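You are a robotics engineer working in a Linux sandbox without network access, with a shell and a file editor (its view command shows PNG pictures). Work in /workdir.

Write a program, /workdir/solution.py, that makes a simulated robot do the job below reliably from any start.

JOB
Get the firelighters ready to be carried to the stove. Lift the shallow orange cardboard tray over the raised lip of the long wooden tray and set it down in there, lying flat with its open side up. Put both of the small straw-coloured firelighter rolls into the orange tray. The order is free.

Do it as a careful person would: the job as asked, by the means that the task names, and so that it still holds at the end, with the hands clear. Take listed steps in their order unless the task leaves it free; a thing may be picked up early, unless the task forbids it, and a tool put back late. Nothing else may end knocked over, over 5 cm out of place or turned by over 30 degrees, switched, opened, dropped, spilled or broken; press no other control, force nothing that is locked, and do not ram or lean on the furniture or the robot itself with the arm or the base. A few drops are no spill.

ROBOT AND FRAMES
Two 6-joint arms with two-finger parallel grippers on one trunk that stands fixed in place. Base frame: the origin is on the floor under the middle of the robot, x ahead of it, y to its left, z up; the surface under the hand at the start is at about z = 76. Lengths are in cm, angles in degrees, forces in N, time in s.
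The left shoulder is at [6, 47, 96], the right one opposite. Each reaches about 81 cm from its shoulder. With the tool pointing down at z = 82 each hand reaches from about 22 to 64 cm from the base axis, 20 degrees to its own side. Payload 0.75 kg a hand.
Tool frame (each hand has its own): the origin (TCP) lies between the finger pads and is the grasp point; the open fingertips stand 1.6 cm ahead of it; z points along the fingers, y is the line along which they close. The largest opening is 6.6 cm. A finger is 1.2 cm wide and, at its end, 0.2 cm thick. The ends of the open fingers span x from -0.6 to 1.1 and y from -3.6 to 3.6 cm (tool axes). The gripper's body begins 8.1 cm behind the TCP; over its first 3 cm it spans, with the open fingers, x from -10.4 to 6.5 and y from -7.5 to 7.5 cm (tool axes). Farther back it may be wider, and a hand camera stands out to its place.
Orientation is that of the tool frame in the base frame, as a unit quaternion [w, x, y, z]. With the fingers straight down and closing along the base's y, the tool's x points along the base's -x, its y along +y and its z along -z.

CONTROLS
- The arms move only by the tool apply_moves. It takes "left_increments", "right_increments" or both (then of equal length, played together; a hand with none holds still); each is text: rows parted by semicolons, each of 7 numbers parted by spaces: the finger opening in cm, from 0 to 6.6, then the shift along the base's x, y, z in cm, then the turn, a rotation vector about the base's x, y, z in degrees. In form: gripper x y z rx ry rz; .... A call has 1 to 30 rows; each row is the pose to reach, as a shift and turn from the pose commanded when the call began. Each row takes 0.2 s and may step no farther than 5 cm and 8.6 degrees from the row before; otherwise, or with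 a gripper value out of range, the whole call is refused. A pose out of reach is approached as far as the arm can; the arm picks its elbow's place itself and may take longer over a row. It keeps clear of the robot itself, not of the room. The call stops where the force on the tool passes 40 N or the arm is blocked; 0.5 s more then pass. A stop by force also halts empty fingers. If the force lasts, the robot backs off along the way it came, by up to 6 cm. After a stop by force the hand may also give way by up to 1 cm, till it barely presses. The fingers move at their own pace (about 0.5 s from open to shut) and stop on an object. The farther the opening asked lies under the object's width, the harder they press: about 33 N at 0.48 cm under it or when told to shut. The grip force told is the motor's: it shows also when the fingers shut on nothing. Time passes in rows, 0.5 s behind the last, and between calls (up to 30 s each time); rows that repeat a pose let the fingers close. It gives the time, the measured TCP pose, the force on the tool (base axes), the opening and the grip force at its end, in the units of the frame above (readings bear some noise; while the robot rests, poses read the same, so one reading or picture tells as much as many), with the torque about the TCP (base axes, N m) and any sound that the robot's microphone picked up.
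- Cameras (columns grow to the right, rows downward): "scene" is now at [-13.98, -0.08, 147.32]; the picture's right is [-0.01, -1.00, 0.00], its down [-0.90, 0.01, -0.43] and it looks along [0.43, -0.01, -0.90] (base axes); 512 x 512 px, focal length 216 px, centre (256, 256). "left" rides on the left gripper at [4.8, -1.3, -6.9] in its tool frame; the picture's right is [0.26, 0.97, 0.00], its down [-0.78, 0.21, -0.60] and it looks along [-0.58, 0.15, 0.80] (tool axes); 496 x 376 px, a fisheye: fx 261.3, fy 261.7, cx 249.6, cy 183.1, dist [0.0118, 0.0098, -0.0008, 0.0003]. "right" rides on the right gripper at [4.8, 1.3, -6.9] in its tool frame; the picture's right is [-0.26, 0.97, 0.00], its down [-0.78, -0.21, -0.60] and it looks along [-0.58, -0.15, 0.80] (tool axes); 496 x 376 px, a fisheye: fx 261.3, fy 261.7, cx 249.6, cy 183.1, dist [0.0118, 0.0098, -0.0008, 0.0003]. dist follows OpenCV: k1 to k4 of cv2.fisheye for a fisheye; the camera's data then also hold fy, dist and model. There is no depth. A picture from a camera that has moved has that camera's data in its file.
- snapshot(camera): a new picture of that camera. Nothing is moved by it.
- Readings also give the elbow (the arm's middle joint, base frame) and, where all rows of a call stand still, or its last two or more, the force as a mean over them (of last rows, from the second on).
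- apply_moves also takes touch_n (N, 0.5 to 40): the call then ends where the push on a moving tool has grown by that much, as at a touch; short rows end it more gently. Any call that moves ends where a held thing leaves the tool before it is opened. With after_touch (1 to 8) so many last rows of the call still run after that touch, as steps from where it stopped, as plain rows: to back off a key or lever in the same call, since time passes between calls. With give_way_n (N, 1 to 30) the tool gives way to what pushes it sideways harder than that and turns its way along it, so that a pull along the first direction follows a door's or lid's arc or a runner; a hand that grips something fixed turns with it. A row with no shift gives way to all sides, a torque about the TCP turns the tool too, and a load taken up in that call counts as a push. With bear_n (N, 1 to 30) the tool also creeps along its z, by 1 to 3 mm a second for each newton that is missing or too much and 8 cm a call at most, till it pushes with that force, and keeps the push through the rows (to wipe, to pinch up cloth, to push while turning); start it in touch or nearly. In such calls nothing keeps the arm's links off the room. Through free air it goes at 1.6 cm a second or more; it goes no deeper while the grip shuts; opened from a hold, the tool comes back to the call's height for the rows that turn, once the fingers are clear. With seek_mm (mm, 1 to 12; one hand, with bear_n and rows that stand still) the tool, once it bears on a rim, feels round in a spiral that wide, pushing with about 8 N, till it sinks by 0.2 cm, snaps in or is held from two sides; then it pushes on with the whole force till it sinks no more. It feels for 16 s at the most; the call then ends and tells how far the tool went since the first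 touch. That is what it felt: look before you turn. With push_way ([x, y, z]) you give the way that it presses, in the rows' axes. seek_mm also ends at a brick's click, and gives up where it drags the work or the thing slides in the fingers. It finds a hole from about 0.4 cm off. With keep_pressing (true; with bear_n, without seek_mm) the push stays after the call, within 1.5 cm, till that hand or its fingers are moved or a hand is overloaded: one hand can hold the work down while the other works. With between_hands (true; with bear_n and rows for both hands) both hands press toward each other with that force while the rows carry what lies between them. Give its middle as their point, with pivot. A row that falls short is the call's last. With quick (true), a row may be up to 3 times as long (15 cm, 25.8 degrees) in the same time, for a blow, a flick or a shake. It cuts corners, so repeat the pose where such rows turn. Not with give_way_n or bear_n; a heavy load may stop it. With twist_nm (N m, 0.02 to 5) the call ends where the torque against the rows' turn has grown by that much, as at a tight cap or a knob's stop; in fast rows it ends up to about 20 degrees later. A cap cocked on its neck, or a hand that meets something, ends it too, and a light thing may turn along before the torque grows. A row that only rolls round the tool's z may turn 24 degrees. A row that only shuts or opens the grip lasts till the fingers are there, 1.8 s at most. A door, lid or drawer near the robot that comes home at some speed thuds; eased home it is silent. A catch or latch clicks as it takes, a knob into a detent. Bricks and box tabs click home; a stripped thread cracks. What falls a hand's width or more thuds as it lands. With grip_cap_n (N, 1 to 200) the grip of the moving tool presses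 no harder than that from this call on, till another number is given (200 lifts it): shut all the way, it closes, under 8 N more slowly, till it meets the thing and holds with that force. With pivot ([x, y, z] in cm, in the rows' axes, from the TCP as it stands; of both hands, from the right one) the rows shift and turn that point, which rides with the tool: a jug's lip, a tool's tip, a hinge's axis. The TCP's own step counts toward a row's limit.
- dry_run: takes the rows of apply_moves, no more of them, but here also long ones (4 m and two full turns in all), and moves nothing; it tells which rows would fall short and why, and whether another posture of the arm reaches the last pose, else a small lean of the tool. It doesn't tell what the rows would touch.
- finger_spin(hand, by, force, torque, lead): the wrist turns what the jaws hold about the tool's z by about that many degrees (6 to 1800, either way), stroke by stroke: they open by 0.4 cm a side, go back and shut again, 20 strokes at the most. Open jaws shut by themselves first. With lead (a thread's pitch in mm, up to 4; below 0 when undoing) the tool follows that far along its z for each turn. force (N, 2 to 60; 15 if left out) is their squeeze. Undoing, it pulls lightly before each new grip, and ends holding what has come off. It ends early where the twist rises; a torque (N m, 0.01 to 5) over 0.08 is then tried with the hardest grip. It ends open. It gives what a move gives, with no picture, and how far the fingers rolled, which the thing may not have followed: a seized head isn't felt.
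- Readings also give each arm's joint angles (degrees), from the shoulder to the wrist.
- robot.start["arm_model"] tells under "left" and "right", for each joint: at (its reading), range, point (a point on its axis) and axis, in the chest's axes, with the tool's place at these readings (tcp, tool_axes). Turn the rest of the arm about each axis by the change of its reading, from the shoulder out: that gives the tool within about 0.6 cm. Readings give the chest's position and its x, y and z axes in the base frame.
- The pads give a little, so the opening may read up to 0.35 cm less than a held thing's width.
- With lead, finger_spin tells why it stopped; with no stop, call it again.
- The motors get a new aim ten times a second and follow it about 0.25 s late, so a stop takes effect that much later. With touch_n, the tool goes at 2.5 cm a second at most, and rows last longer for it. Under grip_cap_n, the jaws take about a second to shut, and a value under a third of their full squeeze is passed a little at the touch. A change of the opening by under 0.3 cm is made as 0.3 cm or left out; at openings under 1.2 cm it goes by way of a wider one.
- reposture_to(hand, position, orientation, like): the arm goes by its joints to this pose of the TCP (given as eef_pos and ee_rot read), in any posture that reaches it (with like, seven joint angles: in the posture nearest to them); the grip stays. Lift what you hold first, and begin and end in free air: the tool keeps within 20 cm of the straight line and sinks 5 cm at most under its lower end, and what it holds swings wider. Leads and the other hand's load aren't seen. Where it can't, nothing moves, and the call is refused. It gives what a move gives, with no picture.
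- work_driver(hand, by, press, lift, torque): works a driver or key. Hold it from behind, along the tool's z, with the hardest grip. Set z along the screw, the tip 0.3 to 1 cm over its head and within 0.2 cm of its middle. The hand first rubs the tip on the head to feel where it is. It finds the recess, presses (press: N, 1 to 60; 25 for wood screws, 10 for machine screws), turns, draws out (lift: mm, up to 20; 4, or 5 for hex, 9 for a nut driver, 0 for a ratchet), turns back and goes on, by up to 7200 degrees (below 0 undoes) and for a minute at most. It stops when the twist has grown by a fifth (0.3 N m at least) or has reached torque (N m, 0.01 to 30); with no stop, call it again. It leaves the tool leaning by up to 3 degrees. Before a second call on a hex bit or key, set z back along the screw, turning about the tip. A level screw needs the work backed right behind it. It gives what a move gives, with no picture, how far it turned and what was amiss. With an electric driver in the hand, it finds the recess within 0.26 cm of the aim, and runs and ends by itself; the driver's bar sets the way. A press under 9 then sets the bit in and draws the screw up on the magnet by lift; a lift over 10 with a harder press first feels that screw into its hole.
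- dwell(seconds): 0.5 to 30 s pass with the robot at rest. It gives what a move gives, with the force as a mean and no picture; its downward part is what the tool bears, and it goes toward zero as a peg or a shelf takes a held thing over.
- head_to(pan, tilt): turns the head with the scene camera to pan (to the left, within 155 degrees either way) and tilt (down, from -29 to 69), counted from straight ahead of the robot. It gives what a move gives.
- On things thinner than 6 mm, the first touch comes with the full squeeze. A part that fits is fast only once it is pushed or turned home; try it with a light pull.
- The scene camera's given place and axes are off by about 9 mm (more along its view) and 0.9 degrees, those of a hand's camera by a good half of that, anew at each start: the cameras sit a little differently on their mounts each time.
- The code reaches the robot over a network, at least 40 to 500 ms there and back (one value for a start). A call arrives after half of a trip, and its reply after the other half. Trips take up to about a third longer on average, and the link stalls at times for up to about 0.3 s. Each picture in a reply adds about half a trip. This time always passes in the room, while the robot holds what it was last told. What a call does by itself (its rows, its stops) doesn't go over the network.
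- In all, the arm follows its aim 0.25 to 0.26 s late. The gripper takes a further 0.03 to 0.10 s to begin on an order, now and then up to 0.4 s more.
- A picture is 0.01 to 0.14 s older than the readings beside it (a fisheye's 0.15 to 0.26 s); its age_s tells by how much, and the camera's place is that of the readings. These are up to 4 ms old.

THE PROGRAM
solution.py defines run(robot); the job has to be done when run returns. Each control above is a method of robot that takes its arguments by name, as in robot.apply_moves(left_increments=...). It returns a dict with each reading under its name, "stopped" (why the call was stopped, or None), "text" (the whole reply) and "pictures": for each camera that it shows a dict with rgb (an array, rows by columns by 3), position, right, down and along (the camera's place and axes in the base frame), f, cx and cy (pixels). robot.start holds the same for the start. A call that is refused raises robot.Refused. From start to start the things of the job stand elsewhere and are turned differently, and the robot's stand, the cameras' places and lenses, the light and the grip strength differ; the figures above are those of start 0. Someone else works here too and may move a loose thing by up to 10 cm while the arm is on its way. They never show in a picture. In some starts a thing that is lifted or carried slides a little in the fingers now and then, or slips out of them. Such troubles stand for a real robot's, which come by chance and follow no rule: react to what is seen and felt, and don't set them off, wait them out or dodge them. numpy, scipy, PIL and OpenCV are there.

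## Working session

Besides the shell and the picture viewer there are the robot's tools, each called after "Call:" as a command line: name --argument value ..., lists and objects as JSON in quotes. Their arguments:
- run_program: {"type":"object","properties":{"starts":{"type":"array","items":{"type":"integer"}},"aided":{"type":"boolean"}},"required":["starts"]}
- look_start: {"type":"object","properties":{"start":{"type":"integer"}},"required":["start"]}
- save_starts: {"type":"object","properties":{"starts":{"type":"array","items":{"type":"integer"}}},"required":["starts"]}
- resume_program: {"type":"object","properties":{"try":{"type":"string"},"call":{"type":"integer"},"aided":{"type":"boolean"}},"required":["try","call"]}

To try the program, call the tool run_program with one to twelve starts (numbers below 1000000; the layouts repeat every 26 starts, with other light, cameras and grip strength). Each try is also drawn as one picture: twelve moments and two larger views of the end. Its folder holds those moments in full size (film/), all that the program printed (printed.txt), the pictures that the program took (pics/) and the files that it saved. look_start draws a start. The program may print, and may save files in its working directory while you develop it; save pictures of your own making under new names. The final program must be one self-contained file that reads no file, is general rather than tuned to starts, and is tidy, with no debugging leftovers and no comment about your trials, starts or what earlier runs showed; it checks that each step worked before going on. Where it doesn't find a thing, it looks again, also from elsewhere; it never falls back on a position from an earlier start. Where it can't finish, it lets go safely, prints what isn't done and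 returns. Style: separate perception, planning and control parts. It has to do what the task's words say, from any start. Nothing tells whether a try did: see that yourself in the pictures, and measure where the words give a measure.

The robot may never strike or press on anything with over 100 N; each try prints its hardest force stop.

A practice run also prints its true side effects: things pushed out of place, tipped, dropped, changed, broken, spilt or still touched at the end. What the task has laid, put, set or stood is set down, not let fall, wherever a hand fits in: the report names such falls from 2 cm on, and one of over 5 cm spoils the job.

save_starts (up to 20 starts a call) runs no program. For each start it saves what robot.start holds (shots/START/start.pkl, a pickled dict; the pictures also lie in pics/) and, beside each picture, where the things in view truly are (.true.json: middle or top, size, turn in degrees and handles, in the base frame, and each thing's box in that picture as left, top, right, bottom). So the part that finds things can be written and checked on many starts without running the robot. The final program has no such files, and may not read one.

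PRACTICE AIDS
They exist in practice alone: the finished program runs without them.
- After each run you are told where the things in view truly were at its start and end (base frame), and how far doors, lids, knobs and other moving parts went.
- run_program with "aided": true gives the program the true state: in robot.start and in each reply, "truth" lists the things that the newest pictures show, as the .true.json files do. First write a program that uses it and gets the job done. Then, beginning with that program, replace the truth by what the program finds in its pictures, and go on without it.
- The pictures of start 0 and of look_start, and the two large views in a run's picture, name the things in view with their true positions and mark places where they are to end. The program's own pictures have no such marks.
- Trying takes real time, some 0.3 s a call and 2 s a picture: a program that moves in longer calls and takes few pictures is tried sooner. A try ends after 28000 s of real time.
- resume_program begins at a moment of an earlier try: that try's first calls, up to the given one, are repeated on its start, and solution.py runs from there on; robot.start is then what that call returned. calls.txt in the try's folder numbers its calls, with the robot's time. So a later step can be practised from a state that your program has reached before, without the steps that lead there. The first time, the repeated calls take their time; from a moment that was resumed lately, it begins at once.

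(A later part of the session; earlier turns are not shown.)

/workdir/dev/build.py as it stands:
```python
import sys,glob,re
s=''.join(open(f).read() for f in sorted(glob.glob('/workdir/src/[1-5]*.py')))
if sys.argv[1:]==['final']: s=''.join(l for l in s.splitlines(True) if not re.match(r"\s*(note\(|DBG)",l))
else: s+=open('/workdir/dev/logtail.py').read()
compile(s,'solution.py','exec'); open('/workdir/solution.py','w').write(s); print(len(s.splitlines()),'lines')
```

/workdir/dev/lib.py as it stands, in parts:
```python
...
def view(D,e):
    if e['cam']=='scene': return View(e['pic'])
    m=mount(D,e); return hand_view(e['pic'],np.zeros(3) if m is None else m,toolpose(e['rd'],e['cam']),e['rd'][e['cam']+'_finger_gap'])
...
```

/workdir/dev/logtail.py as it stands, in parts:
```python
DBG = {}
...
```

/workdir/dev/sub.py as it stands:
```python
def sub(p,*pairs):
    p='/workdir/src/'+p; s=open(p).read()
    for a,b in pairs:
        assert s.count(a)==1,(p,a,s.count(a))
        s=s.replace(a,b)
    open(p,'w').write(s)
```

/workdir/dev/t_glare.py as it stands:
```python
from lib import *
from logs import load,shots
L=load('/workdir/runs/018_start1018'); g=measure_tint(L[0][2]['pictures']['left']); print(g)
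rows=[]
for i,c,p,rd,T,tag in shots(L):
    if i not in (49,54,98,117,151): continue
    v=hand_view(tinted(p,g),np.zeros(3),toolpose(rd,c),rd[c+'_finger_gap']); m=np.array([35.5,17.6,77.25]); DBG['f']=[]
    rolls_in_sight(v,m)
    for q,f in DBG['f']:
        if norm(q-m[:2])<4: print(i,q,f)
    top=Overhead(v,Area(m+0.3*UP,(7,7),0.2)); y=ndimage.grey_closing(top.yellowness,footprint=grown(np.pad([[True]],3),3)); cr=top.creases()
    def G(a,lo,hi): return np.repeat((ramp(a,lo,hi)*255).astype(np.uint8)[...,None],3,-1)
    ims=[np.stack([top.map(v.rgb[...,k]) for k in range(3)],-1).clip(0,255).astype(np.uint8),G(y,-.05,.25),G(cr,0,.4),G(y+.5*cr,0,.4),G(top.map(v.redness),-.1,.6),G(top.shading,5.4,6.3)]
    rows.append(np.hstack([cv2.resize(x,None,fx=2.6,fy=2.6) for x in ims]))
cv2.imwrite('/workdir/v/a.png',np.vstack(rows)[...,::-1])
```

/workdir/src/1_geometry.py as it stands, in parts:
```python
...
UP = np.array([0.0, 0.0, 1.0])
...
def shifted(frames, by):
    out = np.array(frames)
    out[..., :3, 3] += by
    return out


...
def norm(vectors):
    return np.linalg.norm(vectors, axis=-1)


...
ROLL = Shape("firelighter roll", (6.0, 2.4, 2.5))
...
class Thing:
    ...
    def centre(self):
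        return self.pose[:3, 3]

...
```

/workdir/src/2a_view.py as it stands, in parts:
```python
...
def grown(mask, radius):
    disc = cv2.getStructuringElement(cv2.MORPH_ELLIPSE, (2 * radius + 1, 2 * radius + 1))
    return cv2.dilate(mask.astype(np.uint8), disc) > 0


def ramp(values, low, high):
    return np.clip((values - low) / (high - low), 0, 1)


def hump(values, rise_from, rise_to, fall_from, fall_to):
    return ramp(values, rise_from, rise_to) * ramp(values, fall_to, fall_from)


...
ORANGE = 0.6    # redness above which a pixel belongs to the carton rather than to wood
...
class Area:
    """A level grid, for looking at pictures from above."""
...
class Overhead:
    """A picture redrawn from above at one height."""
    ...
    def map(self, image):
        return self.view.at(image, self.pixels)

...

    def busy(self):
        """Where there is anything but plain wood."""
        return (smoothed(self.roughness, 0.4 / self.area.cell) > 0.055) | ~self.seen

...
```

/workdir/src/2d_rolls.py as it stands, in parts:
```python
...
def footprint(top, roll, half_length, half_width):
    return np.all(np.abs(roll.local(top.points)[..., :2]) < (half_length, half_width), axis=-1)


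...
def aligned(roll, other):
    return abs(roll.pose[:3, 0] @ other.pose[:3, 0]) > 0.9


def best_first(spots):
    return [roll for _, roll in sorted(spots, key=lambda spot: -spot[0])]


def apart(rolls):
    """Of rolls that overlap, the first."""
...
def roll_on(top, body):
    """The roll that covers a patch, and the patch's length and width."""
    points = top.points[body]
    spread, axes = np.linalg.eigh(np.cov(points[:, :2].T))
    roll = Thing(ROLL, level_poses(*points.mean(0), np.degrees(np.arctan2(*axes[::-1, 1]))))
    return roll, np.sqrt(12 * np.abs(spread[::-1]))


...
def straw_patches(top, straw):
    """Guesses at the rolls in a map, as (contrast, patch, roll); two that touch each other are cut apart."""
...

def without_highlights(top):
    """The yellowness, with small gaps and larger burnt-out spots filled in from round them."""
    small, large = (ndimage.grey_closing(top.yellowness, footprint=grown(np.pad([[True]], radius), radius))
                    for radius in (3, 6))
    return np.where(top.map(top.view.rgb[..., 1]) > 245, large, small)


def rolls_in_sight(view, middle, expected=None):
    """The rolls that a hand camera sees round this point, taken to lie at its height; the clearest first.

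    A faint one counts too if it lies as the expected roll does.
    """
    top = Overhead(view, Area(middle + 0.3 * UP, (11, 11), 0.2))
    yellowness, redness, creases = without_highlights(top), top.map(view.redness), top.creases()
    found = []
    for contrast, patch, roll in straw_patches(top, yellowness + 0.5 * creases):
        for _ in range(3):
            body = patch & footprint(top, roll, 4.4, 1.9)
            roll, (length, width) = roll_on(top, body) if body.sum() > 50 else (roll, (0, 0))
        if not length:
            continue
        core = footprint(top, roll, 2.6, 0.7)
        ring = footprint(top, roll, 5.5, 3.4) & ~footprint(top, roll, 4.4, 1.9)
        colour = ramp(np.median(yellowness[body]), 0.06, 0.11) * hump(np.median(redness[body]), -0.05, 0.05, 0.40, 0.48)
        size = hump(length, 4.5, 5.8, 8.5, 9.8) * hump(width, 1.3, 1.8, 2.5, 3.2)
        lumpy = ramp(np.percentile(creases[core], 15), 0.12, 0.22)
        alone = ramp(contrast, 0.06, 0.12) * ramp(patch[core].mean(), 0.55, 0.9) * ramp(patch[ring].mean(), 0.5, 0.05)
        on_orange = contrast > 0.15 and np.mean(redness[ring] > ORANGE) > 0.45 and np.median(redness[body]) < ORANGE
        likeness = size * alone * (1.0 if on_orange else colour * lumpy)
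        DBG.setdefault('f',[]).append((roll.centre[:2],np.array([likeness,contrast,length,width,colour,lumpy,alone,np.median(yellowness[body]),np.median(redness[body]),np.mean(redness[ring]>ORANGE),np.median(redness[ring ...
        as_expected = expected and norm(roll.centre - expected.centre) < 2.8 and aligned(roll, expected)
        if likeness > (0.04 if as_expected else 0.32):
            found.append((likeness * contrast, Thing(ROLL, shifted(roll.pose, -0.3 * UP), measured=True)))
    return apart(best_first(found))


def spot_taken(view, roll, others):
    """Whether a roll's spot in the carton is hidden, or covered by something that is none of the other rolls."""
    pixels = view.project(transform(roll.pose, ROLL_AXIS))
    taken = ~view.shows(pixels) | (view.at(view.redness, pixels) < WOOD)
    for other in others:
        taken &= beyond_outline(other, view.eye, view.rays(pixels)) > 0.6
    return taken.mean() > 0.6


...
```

View /workdir/v/a.png

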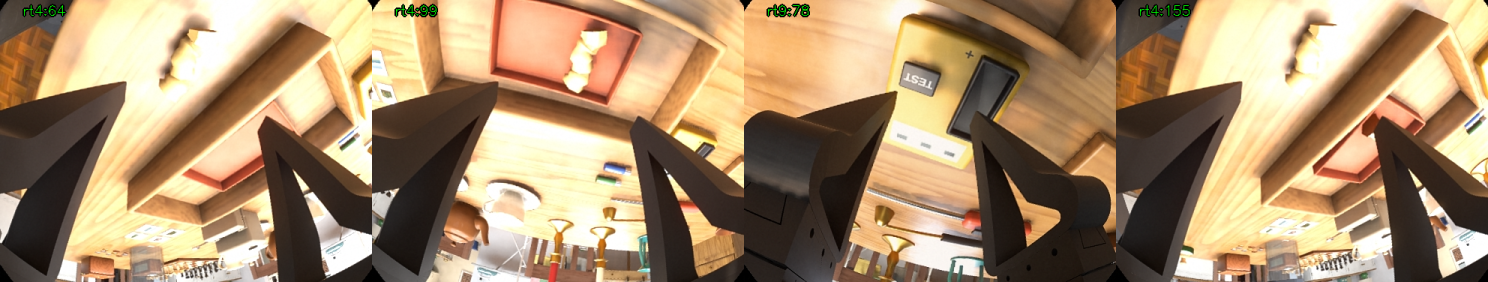

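```bash
cd /workdir && PYTHONPATH=dev python - <<'E'
from sub import sub
import re
s=open('/workdir/src/2d_rolls.py').read()
a=s.index('def without_highlights'); b=s.index('def spot_taken')
new='''def without_highlights(top):
    """The yellowness, with small gaps and larger burnt-out spots filled in from round them."""
    small, large = (ndimage.grey_closing(top.yellowness, footprint=grown(np.pad([[True]], radius), radius))
                    for radius in (3, 6))
    return np.where(top.burnt_out(), large, small)


def rolls_in_sight(view, middle, expected=None):
    """The rolls that a hand camera sees round this point, taken to lie at its height; the clearest first.

    In a glare, a faint one counts too if it lies as the expected roll does.
    """
    top = Overhead(view, Area(middle + 0.3 * UP, (11, 11), 0.2))
    yellowness, redness, creases = without_highlights(top), top.map(view.redness), top.creases()
    found = []
    for contrast, patch, roll in straw_patches(top, yellowness + 0.5 * creases):
        for _ in range(3):
            body = patch & footprint(top, roll, 4.4, 1.9)
            roll, (length, width) = roll_on(top, body) if body.sum() > 50 else (roll, (0, 0))
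        if not length:
            continue
        core = footprint(top, roll, 2.6, 0.7)
        ring = footprint(top, roll, 5.5, 3.4) & ~footprint(top, roll, 4.4, 1.9)
        on_orange = contrast > 0.15 and np.mean(redness[ring] > ORANGE) > 0.45    # which tints the roll too
        colour = 1.0 if on_orange else (ramp(np.median(yellowness[body]), 0.06, 0.11)
                                        * hump(np.median(redness[body]), -0.05, 0.05, 0.40, 0.48))
        size = hump(length, 4.5, 5.8, 8.5, 9.8) * hump(width, 1.3, 1.8, 2.5, 3.2)
        lumpy = ramp(np.percentile(creases[core], 15), 0.12, 0.17 if on_orange else 0.22)
        alone = ramp(contrast, 0.06, 0.12) * ramp(patch[core].mean(), 0.55, 0.9) * ramp(patch[ring].mean(), 0.5, 0.05)
        likeness = colour * size * lumpy * alone
        DBG.setdefault('f',[]).append((roll.centre[:2],np.array([likeness,contrast,length,width,colour,lumpy,alone,np.median(yellowness[body]),np.median(redness[body]),top.burnt_out()[core].mean()])))
        as_expected = expected and norm(roll.centre - expected.centre) < 2.8 and aligned(roll, expected)
        if likeness > (0.1 if as_expected and top.burnt_out()[core].mean() > 0.4 else 0.32):
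            found.append((likeness * contrast, Thing(ROLL, shifted(roll.pose, -0.3 * UP), measured=True)))
    return apart(best_first(found))


'''
open('/workdir/src/2d_rolls.py','w').write(s[:a]+new+s[b:])
sub('2a_view.py',('''    def busy(self):''','''    def burnt_out(self):
        return self.map(self.view.rgb[..., 1]) > 245

    def busy(self):'''))
E
cd dev; python t_glare.py; python t_roll3.py | cut -c1-170 | grep -v '^ *\[' ; python t_incarton.py | cut -c1-130 | grep -v '^ *\[' | head -16; python notes.py 018_start45 0 200 plan carton roll | cut -c1-170 | grep -B1 "seen=None"; python events.py ../runs/018_start45 ../runs/018_start46 ../runs/018_start1019 ../runs/018_start1011| grep -v inhand | cut -c1-180
```

```text
0.9736627
49 [35.4  17.05] [0.55 0.12 7.42 1.96 1.   0.55 1.   0.13 0.16 0.64]
54 [35.18 17.84] [0.6  0.13 6.44 1.99 1.   0.6  1.   0.13 0.06 0.86]
98 [35.12 18.03] [0.45 0.12 7.33 2.04 1.   0.46 0.97 0.13 0.08 0.86]
117 [35.34 16.85] [0.38 0.11 7.14 1.89 1.   0.42 0.91 0.15 0.12 0.68]
117 [35.35 16.75] [0.35 0.11 7.49 2.   1.   0.42 0.83 0.14 0.12 0.66]
151 [35.41 16.61] [0.52 0.18 5.28 1.76 1.   0.93 1.   0.17 0.16 0.35]
314 2 1
T ('010-4:64', array([ 0.359,  0.148,  6.224,  1.491,  1.   ,  1.   ,  0.938,  0.168,  0.198,  0.492, -0.794, -0.209,  3.922]))
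T ('008-4:155', array([ 0.37 ,  0.138,  6.801,  1.518,  1.   ,  1.   ,  0.849,  0.148,  0.319,  0.366, -1.072,  0.268,  7.374]))
T ('009-14:18', array([0.456, 0.126, 7.35 , 1.988, 1.   , 0.456, 1.   , 0.16 , 0.217, 0.   , 0.15 , 0.888, 1.62 ]))
T ('009-14:16', array([ 0.552,  0.136,  6.259,  1.91 ,  0.772,  0.715,  1.   ,  0.164,  0.027,  0.319, -0.235,  1.005, -0.825]))
F ('005-7:38', array([0.71 , 0.115, 8.127, 2.461, 1.   , 0.804, 0.884, 0.143, 0.351, 0.   ]), array([21.316,  6.041, 77.3  ]))
F ('008-9:78', array([0.334, 0.172, 5.561, 2.762, 1.   , 0.66 , 0.988, 0.21 , 0.308, 0.   ]), array([54.812, 23.54 , 77.25 ]))
M 005-7:38 [0.674 0.12  8.211 2.288 1.    0.691 0.975 0.148 0.34  0.   ]
likeness contrast length width colour lumpy alone yellow red ring
T 170
Fin 2
Fout 505
018_start1018 163 T [0.64 0.24 7.61 2.34 1.   1.   0.64 0.14 0.07 0.93]
012_start29 68 T [0.9  0.23 7.53 2.57 1.   1.   1.   0.16 0.35 0.  ]
015_start42 91 T [0.93 0.33 5.72 2.51 1.   1.   1.   0.17 0.3  0.02]
010_start10 83 T [0.99 0.29 7.92 2.51 1.   1.   1.   0.22 0.26 0.39]
018_start1013 83 T [1.   0.29 8.07 2.26 1.   1.   1.   0.2  0.16 0.7 ]
007_start3 56 T [1.   0.3  7.   2.21 1.   1.   1.   0.17 0.22 0.  ]
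007_start3 90 T [1.   0.3  6.96 2.15 1.   1.   1.   0.17 0.24 0.  ]
007_start3 106 T [1.   0.29 7.33 2.22 1.   1.   1.   0.15 0.23 0.  ]
014_start29 30 Fin [0.45 0.24 8.14 2.82 1.   1.   0.82 0.15 0.35 0.  ]
008_start0 28 Fout [0.11 0.11 6.41 2.78 0.28 0.84 0.79 0.08 0.41 0.  ]
010_start9 70 Fout [0.03 0.26 5.74 2.96 1.   0.1  1.   0.27 0.23 0.06]
010_start9 90 Fout [0.01 0.24 5.69 2.94 1.   0.03 1.   0.24 0.23 0.  ]
106 plan offset=[-0.3,0.3] hand=left thing=firelighter roll at=([40.8,-0.4,77.2],90,0) to=([43,21.7,78.4],94,0) into=orange tray cost=2.5 opening=5.6 lean=11
108 roll offset=[-0.3,0.3] seen=None was=([40.8,-0.4,77.2],90,0) f=[([40.8,0.5],[0.32,0.14,6.49,1.48,1,1,0.91,0.23,0.19,0,0.39,0.12])]
== ../runs/018_start45
   30 moved carton (array([52. ,  1.9, 77. ]), -67.0, 0) -> (array([58.6,  1.3, 77. ]), -67.0, 0) hands [47.2  8.  81.8] [ 24.1 -38.  103.2]
   81 moved ighter (array([48.5, 22.6, 81.2]), -85.0, 10) -> (array([48.3, 22.8, 78.5]), -85.0, 0) hands [45.6 23.5 89.7] [ 24.  -38.  103.3]
   102 moved ighter (array([41.6,  0.6, 80.4]), -88.0, 2) -> (array([41.2,  0.4, 77.3]), -88.0, 0) hands [ 23.9  37.8 104.1] [ 24.3 -37.7 103.1]
   128 moved ighter (array([42.3, 21.9, 82.1]), 94.0, 7) -> (array([42.1, 22.2, 78.5]), 96.0, 0) hands [45.7 22.4 88.2] [ 24.  -38.  103.1]
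== ../runs/018_start46
   69 moved carton (array([46.1, 15.1, 77.8]), 8.0, 0) -> (array([45.2, 15.6, 77.8]), 9.0, 0) hands [45.9 15.3 88.8] [ 23.9 -37.9 103.4]
   69 moved ighter (array([48.3, 14.6, 82. ]), -83.0, 12) -> (array([47.8, 15.6, 78.5]), -82.0, 0) hands [45.9 15.3 88.8] [ 23.9 -37.9 103.4]
   89 moved ighter (array([33.1, -2. , 80.5]), 89.0, 1) -> (array([32.9, -1.8, 77.3]), 89.0, 0) hands [ 24.   38.  103.5] [ 24.3 -37.9 103.5]
   109 moved carton (array([45.2, 15.6, 77.8]), 9.0, 0) -> (array([44.3, 16. , 77.8]), 8.0, 0) hands [44.8 16.1 89.7] [ 24.  -38.1 103.4]
   109 moved ighter (array([42.2, 14.9, 81.9]), 99.0, 4) -> (array([41.1, 15.4, 78.5]), 97.0, 0) hands [44.8 16.1 89.7] [ 24.  -38.1 103.4]
   109 moved ighter (array([47.8, 15.6, 78.5]), -82.0, 0) -> (array([47. , 15.9, 78.5]), -83.0, 0) hands [44.8 16.1 89.7] [ 24.  -38.1 103.4]
== ../runs/018_start1019
   8 moved carton (array([38.9, -7.5, 77. ]), -172.0, 0) -> (array([ 34.7, -11.1,  77. ]), -172.0, 0) hands [32.5 -6.6 81.8] [ 23.9 -38.1 103.4]
   53 moved carton (array([49.9, 18.2, 77.8]), -177.0, 0) -> (array([49.1, 18.6, 77.8]), -176.0, 0) hands [49.9 18.9 88.8] [ 23.9 -38.2 103.5]
   53 moved ighter (array([52.5, 18.2, 81.8]), -87.0, 7) -> (array([51.9, 18.8, 78.5]), -86.0, 0) hands [49.9 18.9 88.8] [ 23.9 -38.2 103.5]
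   72 moved carton (array([49.1, 18.6, 77.8]), -176.0, 0) -> (array([48.3, 19. , 77.8]), -177.0, 0) hands [49.1 18.8 89.7] [ 23.9 -38.2 103.5]
   72 moved ighter (array([46.3, 18.2, 81.8]), -86.0, 2) -> (array([45.6, 18.8, 78.5]), -87.0, 0) hands [49.1 18.8 89.7] [ 23.9 -38.2 103.5]
   72 moved ighter (array([51.9, 18.8, 78.5]), -86.0, 0) -> (array([51.2, 19.2, 78.5]), -86.0, 0) hands [49.1 18.8 89.7] [ 23.9 -38.2 103.5]
== ../runs/018_start1011
   48 moved ighter (array([42.8, 10.5, 81.7]), 178.0, 6) -> (array([42.5, 11.2, 78.5]), 178.0, 0) hands [41.5 10.  87.6] [ 24.1 -37.9 103.5]
   73 moved ighter (array([42.1,  4.9, 80. ]), -151.0, 8) -> (array([41.8,  4.9, 78.5]), -151.0, 0) hands [40.5  9.3 87.5] [ 24.  -37.9 103.5]
```

```bash
cd /workdir && python dev/build.py final && python dev/lint.py; grep -n "DBG\|note(\|open(\|truth" solution.py; wc -l solution.py; grep -n "1\.3" solution.py
```

```text
1802 lines
unused global run
undefined corner
undefined bit
1802 solution.py
197:    camera = rectangle(1.3, 2.4, -5.9, 1.5) + (5.2, 0, 0)
701:        core, body = footprint(top, roll, 2.6, 0.9), footprint(top, roll, 3.0, 1.3)
789:        size = hump(length, 4.5, 5.8, 8.5, 9.8) * hump(width, 1.3, 1.8, 2.5, 3.2)
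910:        return self.carton_flat and self.tray.surrounds(self.carton.corners, 1.3).all()
1010:LEAST_SPARE = 1.3                         # the arm stays this short of its full stretch
```

```bash
cd /workdir && cat src/2d_rolls.py
```

```text
# ======================================================================================
# Perception: the rolls
# ======================================================================================

ROLL_ENDS = np.array([(-2.6, 0, 0), (2.6, 0, 0)])
ROLL_AXIS = np.linspace((-2, 0, 0), (2, 0, 0), 9)
ROLL_CORE = ((-2.6, 2.6), (-0.75, 0.75))
ROLL_SIDES = [((-2.6, 2.6), (1.7, 2.7)), ((-2.6, 2.6), (-2.7, -1.7)),
              ((3.6, 4.6), (-1.0, 1.0)), ((-4.6, -3.6), (-1.0, 1.0))]


def roll_spots(top, cue, yaws, least):
    """Roll-sized spots where a map is higher than round them, as (contrast, roll)."""
    if not top.seen.any():
        return []
    cue = np.where(top.seen, cue, np.median(cue[top.seen]))
    contrasts = []
    for yaw in yaws:
        sides = np.sort([averaged(cue, top.area.patch(yaw, *side)) for side in ROLL_SIDES], axis=0)
        contrasts.append(averaged(cue, top.area.patch(yaw, *ROLL_CORE)) - sides[2:].mean(0))
    contrast, turn = np.max(contrasts, axis=0), np.argmax(contrasts, axis=0)
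    peaks = (contrast == ndimage.maximum_filter(contrast, int(3.2 / top.area.cell) | 1)) & (contrast > least)
    return [(contrast[i, j], Thing(ROLL, level_poses(*top.points[i, j], yaws[turn[i, j]])))
            for i, j in np.argwhere(peaks)]


def footprint(top, roll, half_length, half_width):
    return np.all(np.abs(roll.local(top.points)[..., :2]) < (half_length, half_width), axis=-1)


def likely_rolls(view, tray, carton):
    """What looks like a roll from afar, as (likeness, roll): yellowish, lumpy and on its own."""
    top = Overhead(view, Area(WORK_MIDDLE + 1.4 * UP, WORK_HALF, 0.4))
    explained = top.covered_by(tray, 1.0) | top.covered_by(carton, 1.0) | grown(top.off_table(), 3)
    busy = top.busy() & ~explained
    rim = tray.distance(top.lifted_to(RIM_Z)) < 0.5
    redness, creases = top.map(view.redness), top.creases()
    found = []
    for contrast, roll in roll_spots(top, top.yellowness, np.arange(0, 180, 15), 0.025):
        core, body = footprint(top, roll, 2.6, 0.9), footprint(top, roll, 3.0, 1.3)
        ring = footprint(top, roll, 6.0, 4.4) & ~footprint(top, roll, 4.2, 2.6)
        colour = (hump(np.percentile(top.yellowness[core], 80), 0.07, 0.12, 0.21, 0.3)
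                  * ramp(redness[core].mean(), 0.52, 0.36)
                  * (0.5 + 0.5 * ramp(np.percentile(redness[core], 10), -0.08, 0.04)))
        lumpy = ramp(np.percentile(creases[core], 15), 0.02, 0.09)
        alone = ((1 - 0.8 * ramp(busy[ring].mean(), 0.08, 0.35)) * (1 - 0.8 * ramp(rim[core].mean(), 0.25, 0.6))
                 * ramp(top.seen[body].mean(), 0.6, 0.95))
        likeness = ramp(contrast, 0.0, 0.08) * colour * lumpy * alone
        found.append((likeness, lying(ROLL, *roll.centre[:2], roll.yaw, tray)))
    return found


def aligned(roll, other):
    return abs(roll.pose[:3, 0] @ other.pose[:3, 0]) > 0.9


def best_first(spots):
    return [roll for _, roll in sorted(spots, key=lambda spot: -spot[0])]


def apart(rolls):
    """Of rolls that overlap, the first."""
    kept = []
    for roll in rolls:
        axis = transform(roll.pose, ROLL_AXIS) * (1, 1, 0)
        if all(other.distance(axis).min() > 0.3 for other in kept):
            kept.append(roll)
    return kept


def roll_on(top, body):
    """The roll that covers a patch, and the patch's length and width."""
    points = top.points[body]
    spread, axes = np.linalg.eigh(np.cov(points[:, :2].T))
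    roll = Thing(ROLL, level_poses(*points.mean(0), np.degrees(np.arctan2(*axes[::-1, 1]))))
    return roll, np.sqrt(12 * np.abs(spread[::-1]))


def halves(top, blob):
    """The two roll-shaped parts into which a straight cut divides a patch; none if there is no such cut."""
    cuts = [(0.5, ())]
    for angle, share in product(np.radians(np.arange(0, 180, 10)), (42, 50, 58)):
        across = top.points @ (np.cos(angle), np.sin(angle), 0)
        side = across < np.percentile(across[blob], share)
        parts = (blob & side, blob & ~side)
        cuts.append((np.mean([norm((roll_on(top, part)[1] - (6.8, 2.2)) / (3, 1)) for part in parts]), parts))
    DBG.setdefault('cut',[]).append(round(float(min(c[0] for c in cuts[1:])),2))
    return min(cuts, key=lambda cut: cut[0])[1]


def straw_patches(top, straw):
    """Guesses at the rolls in a map, as (contrast, patch, roll); two that touch each other are cut apart."""
    for contrast, spot in roll_spots(top, straw, np.arange(0, 180, 10), 0.06):
        core = footprint(top, spot, 2.6, 0.75)
        patch = ndimage.binary_opening((straw > straw[core].mean() - 0.45 * contrast) & top.seen, np.ones((3, 3)))
        yield contrast, patch, spot
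        blob = ndimage.binary_propagation(patch & core, mask=patch)
        if contrast > 0.16 and 23 < blob.sum() * top.area.cell ** 2 < 42:
            for half in halves(top, blob):
                yield contrast, half | patch & ~blob, roll_on(top, half)[0]


def without_highlights(top):
    """The yellowness, with small gaps and larger burnt-out spots filled in from round them."""
    small, large = (ndimage.grey_closing(top.yellowness, footprint=grown(np.pad([[True]], radius), radius))
                    for radius in (3, 6))
    return np.where(top.burnt_out(), large, small)


def rolls_in_sight(view, middle, expected=None):
    """The rolls that a hand camera sees round this point, taken to lie at its height; the clearest first.

    In a glare, a faint one counts too if it lies as the expected roll does.
    """
    top = Overhead(view, Area(middle + 0.3 * UP, (11, 11), 0.2))
    yellowness, redness, creases = without_highlights(top), top.map(view.redness), top.creases()
    found = []
    for contrast, patch, roll in straw_patches(top, yellowness + 0.5 * creases):
        for _ in range(3):
            body = patch & footprint(top, roll, 4.4, 1.9)
            roll, (length, width) = roll_on(top, body) if body.sum() > 50 else (roll, (0, 0))
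        if not length:
            continue
        core = footprint(top, roll, 2.6, 0.7)
        ring = footprint(top, roll, 5.5, 3.4) & ~footprint(top, roll, 4.4, 1.9)
        on_orange = contrast > 0.15 and np.mean(redness[ring] > ORANGE) > 0.45    # which tints the roll too
        colour = 1.0 if on_orange else (ramp(np.median(yellowness[body]), 0.06, 0.11)
                                        * hump(np.median(redness[body]), -0.05, 0.05, 0.40, 0.48))
        size = hump(length, 4.5, 5.8, 8.5, 9.8) * hump(width, 1.3, 1.8, 2.5, 3.2)
        lumpy = ramp(np.percentile(creases[core], 15), 0.12, 0.17 if on_orange else 0.22)
        alone = ramp(contrast, 0.06, 0.12) * ramp(patch[core].mean(), 0.55, 0.9) * ramp(patch[ring].mean(), 0.5, 0.05)
        likeness = colour * size * lumpy * alone
        DBG.setdefault('f',[]).append((roll.centre[:2],np.array([likeness,contrast,length,width,colour,lumpy,alone,np.median(yellowness[body]),np.median(redness[body]),top.burnt_out()[core].mean()])))
        as_expected = expected and norm(roll.centre - expected.centre) < 2.8 and aligned(roll, expected)
        if likeness > (0.1 if as_expected and top.burnt_out()[core].mean() > 0.4 else 0.32):
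            found.append((likeness * contrast, Thing(ROLL, shifted(roll.pose, -0.3 * UP), measured=True)))
    return apart(best_first(found))


def spot_taken(view, roll, others):
    """Whether a roll's spot in the carton is hidden, or covered by something that is none of the other rolls."""
    pixels = view.project(transform(roll.pose, ROLL_AXIS))
    taken = ~view.shows(pixels) | (view.at(view.redness, pixels) < WOOD)
    for other in others:
        taken &= beyond_outline(other, view.eye, view.rays(pixels)) > 0.6
    return taken.mean() > 0.6


def leans_on(roll, other):
    """Whether a roll meets another with its end, and so may lie on top of it."""
    gap = min(b.distance(transform(a.pose, ROLL_ENDS)).min() for a, b in ((roll, other), (other, roll)))
    return gap < 0.7 and not aligned(roll, other)


def slid_roll(view, roll, tool):
    """A held roll, shifted along itself to where the hand camera sees its end; as it was if that is not clear."""
    outward = roll.pose[:3, 0] * np.sign(roll.pose[:3, 0] @ tool[:3, 0])
    slides = np.arange(-3.4, 3.4, 0.1)
    ends = roll.centre + (ROLL.half[0] + slides)[:, None] * outward
    ends += 0.8 * np.sign((ends - view.eye) @ outward)[:, None] * UP    # the outline is the end's top or its bottom
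    strip = ends[:, None] + np.array([[-0.4], [0], [0.4]]) * roll.pose[:3, 1]
    redness = view.at(view.redness, view.project(strip)).mean(1)
    rise = np.convolve(np.clip(redness, 0.28, ORANGE), np.repeat([1, -1], 6) / 6, "valid")
    DBG['rise']=rise.max()
    if rise.max() < 0.1:
        return roll
    first = np.argmax((rise > 0.1) & (rise == ndimage.maximum_filter1d(rise, 11)))
    return Thing(ROLL, shifted(roll.pose, slides[first + 6] * outward))
```

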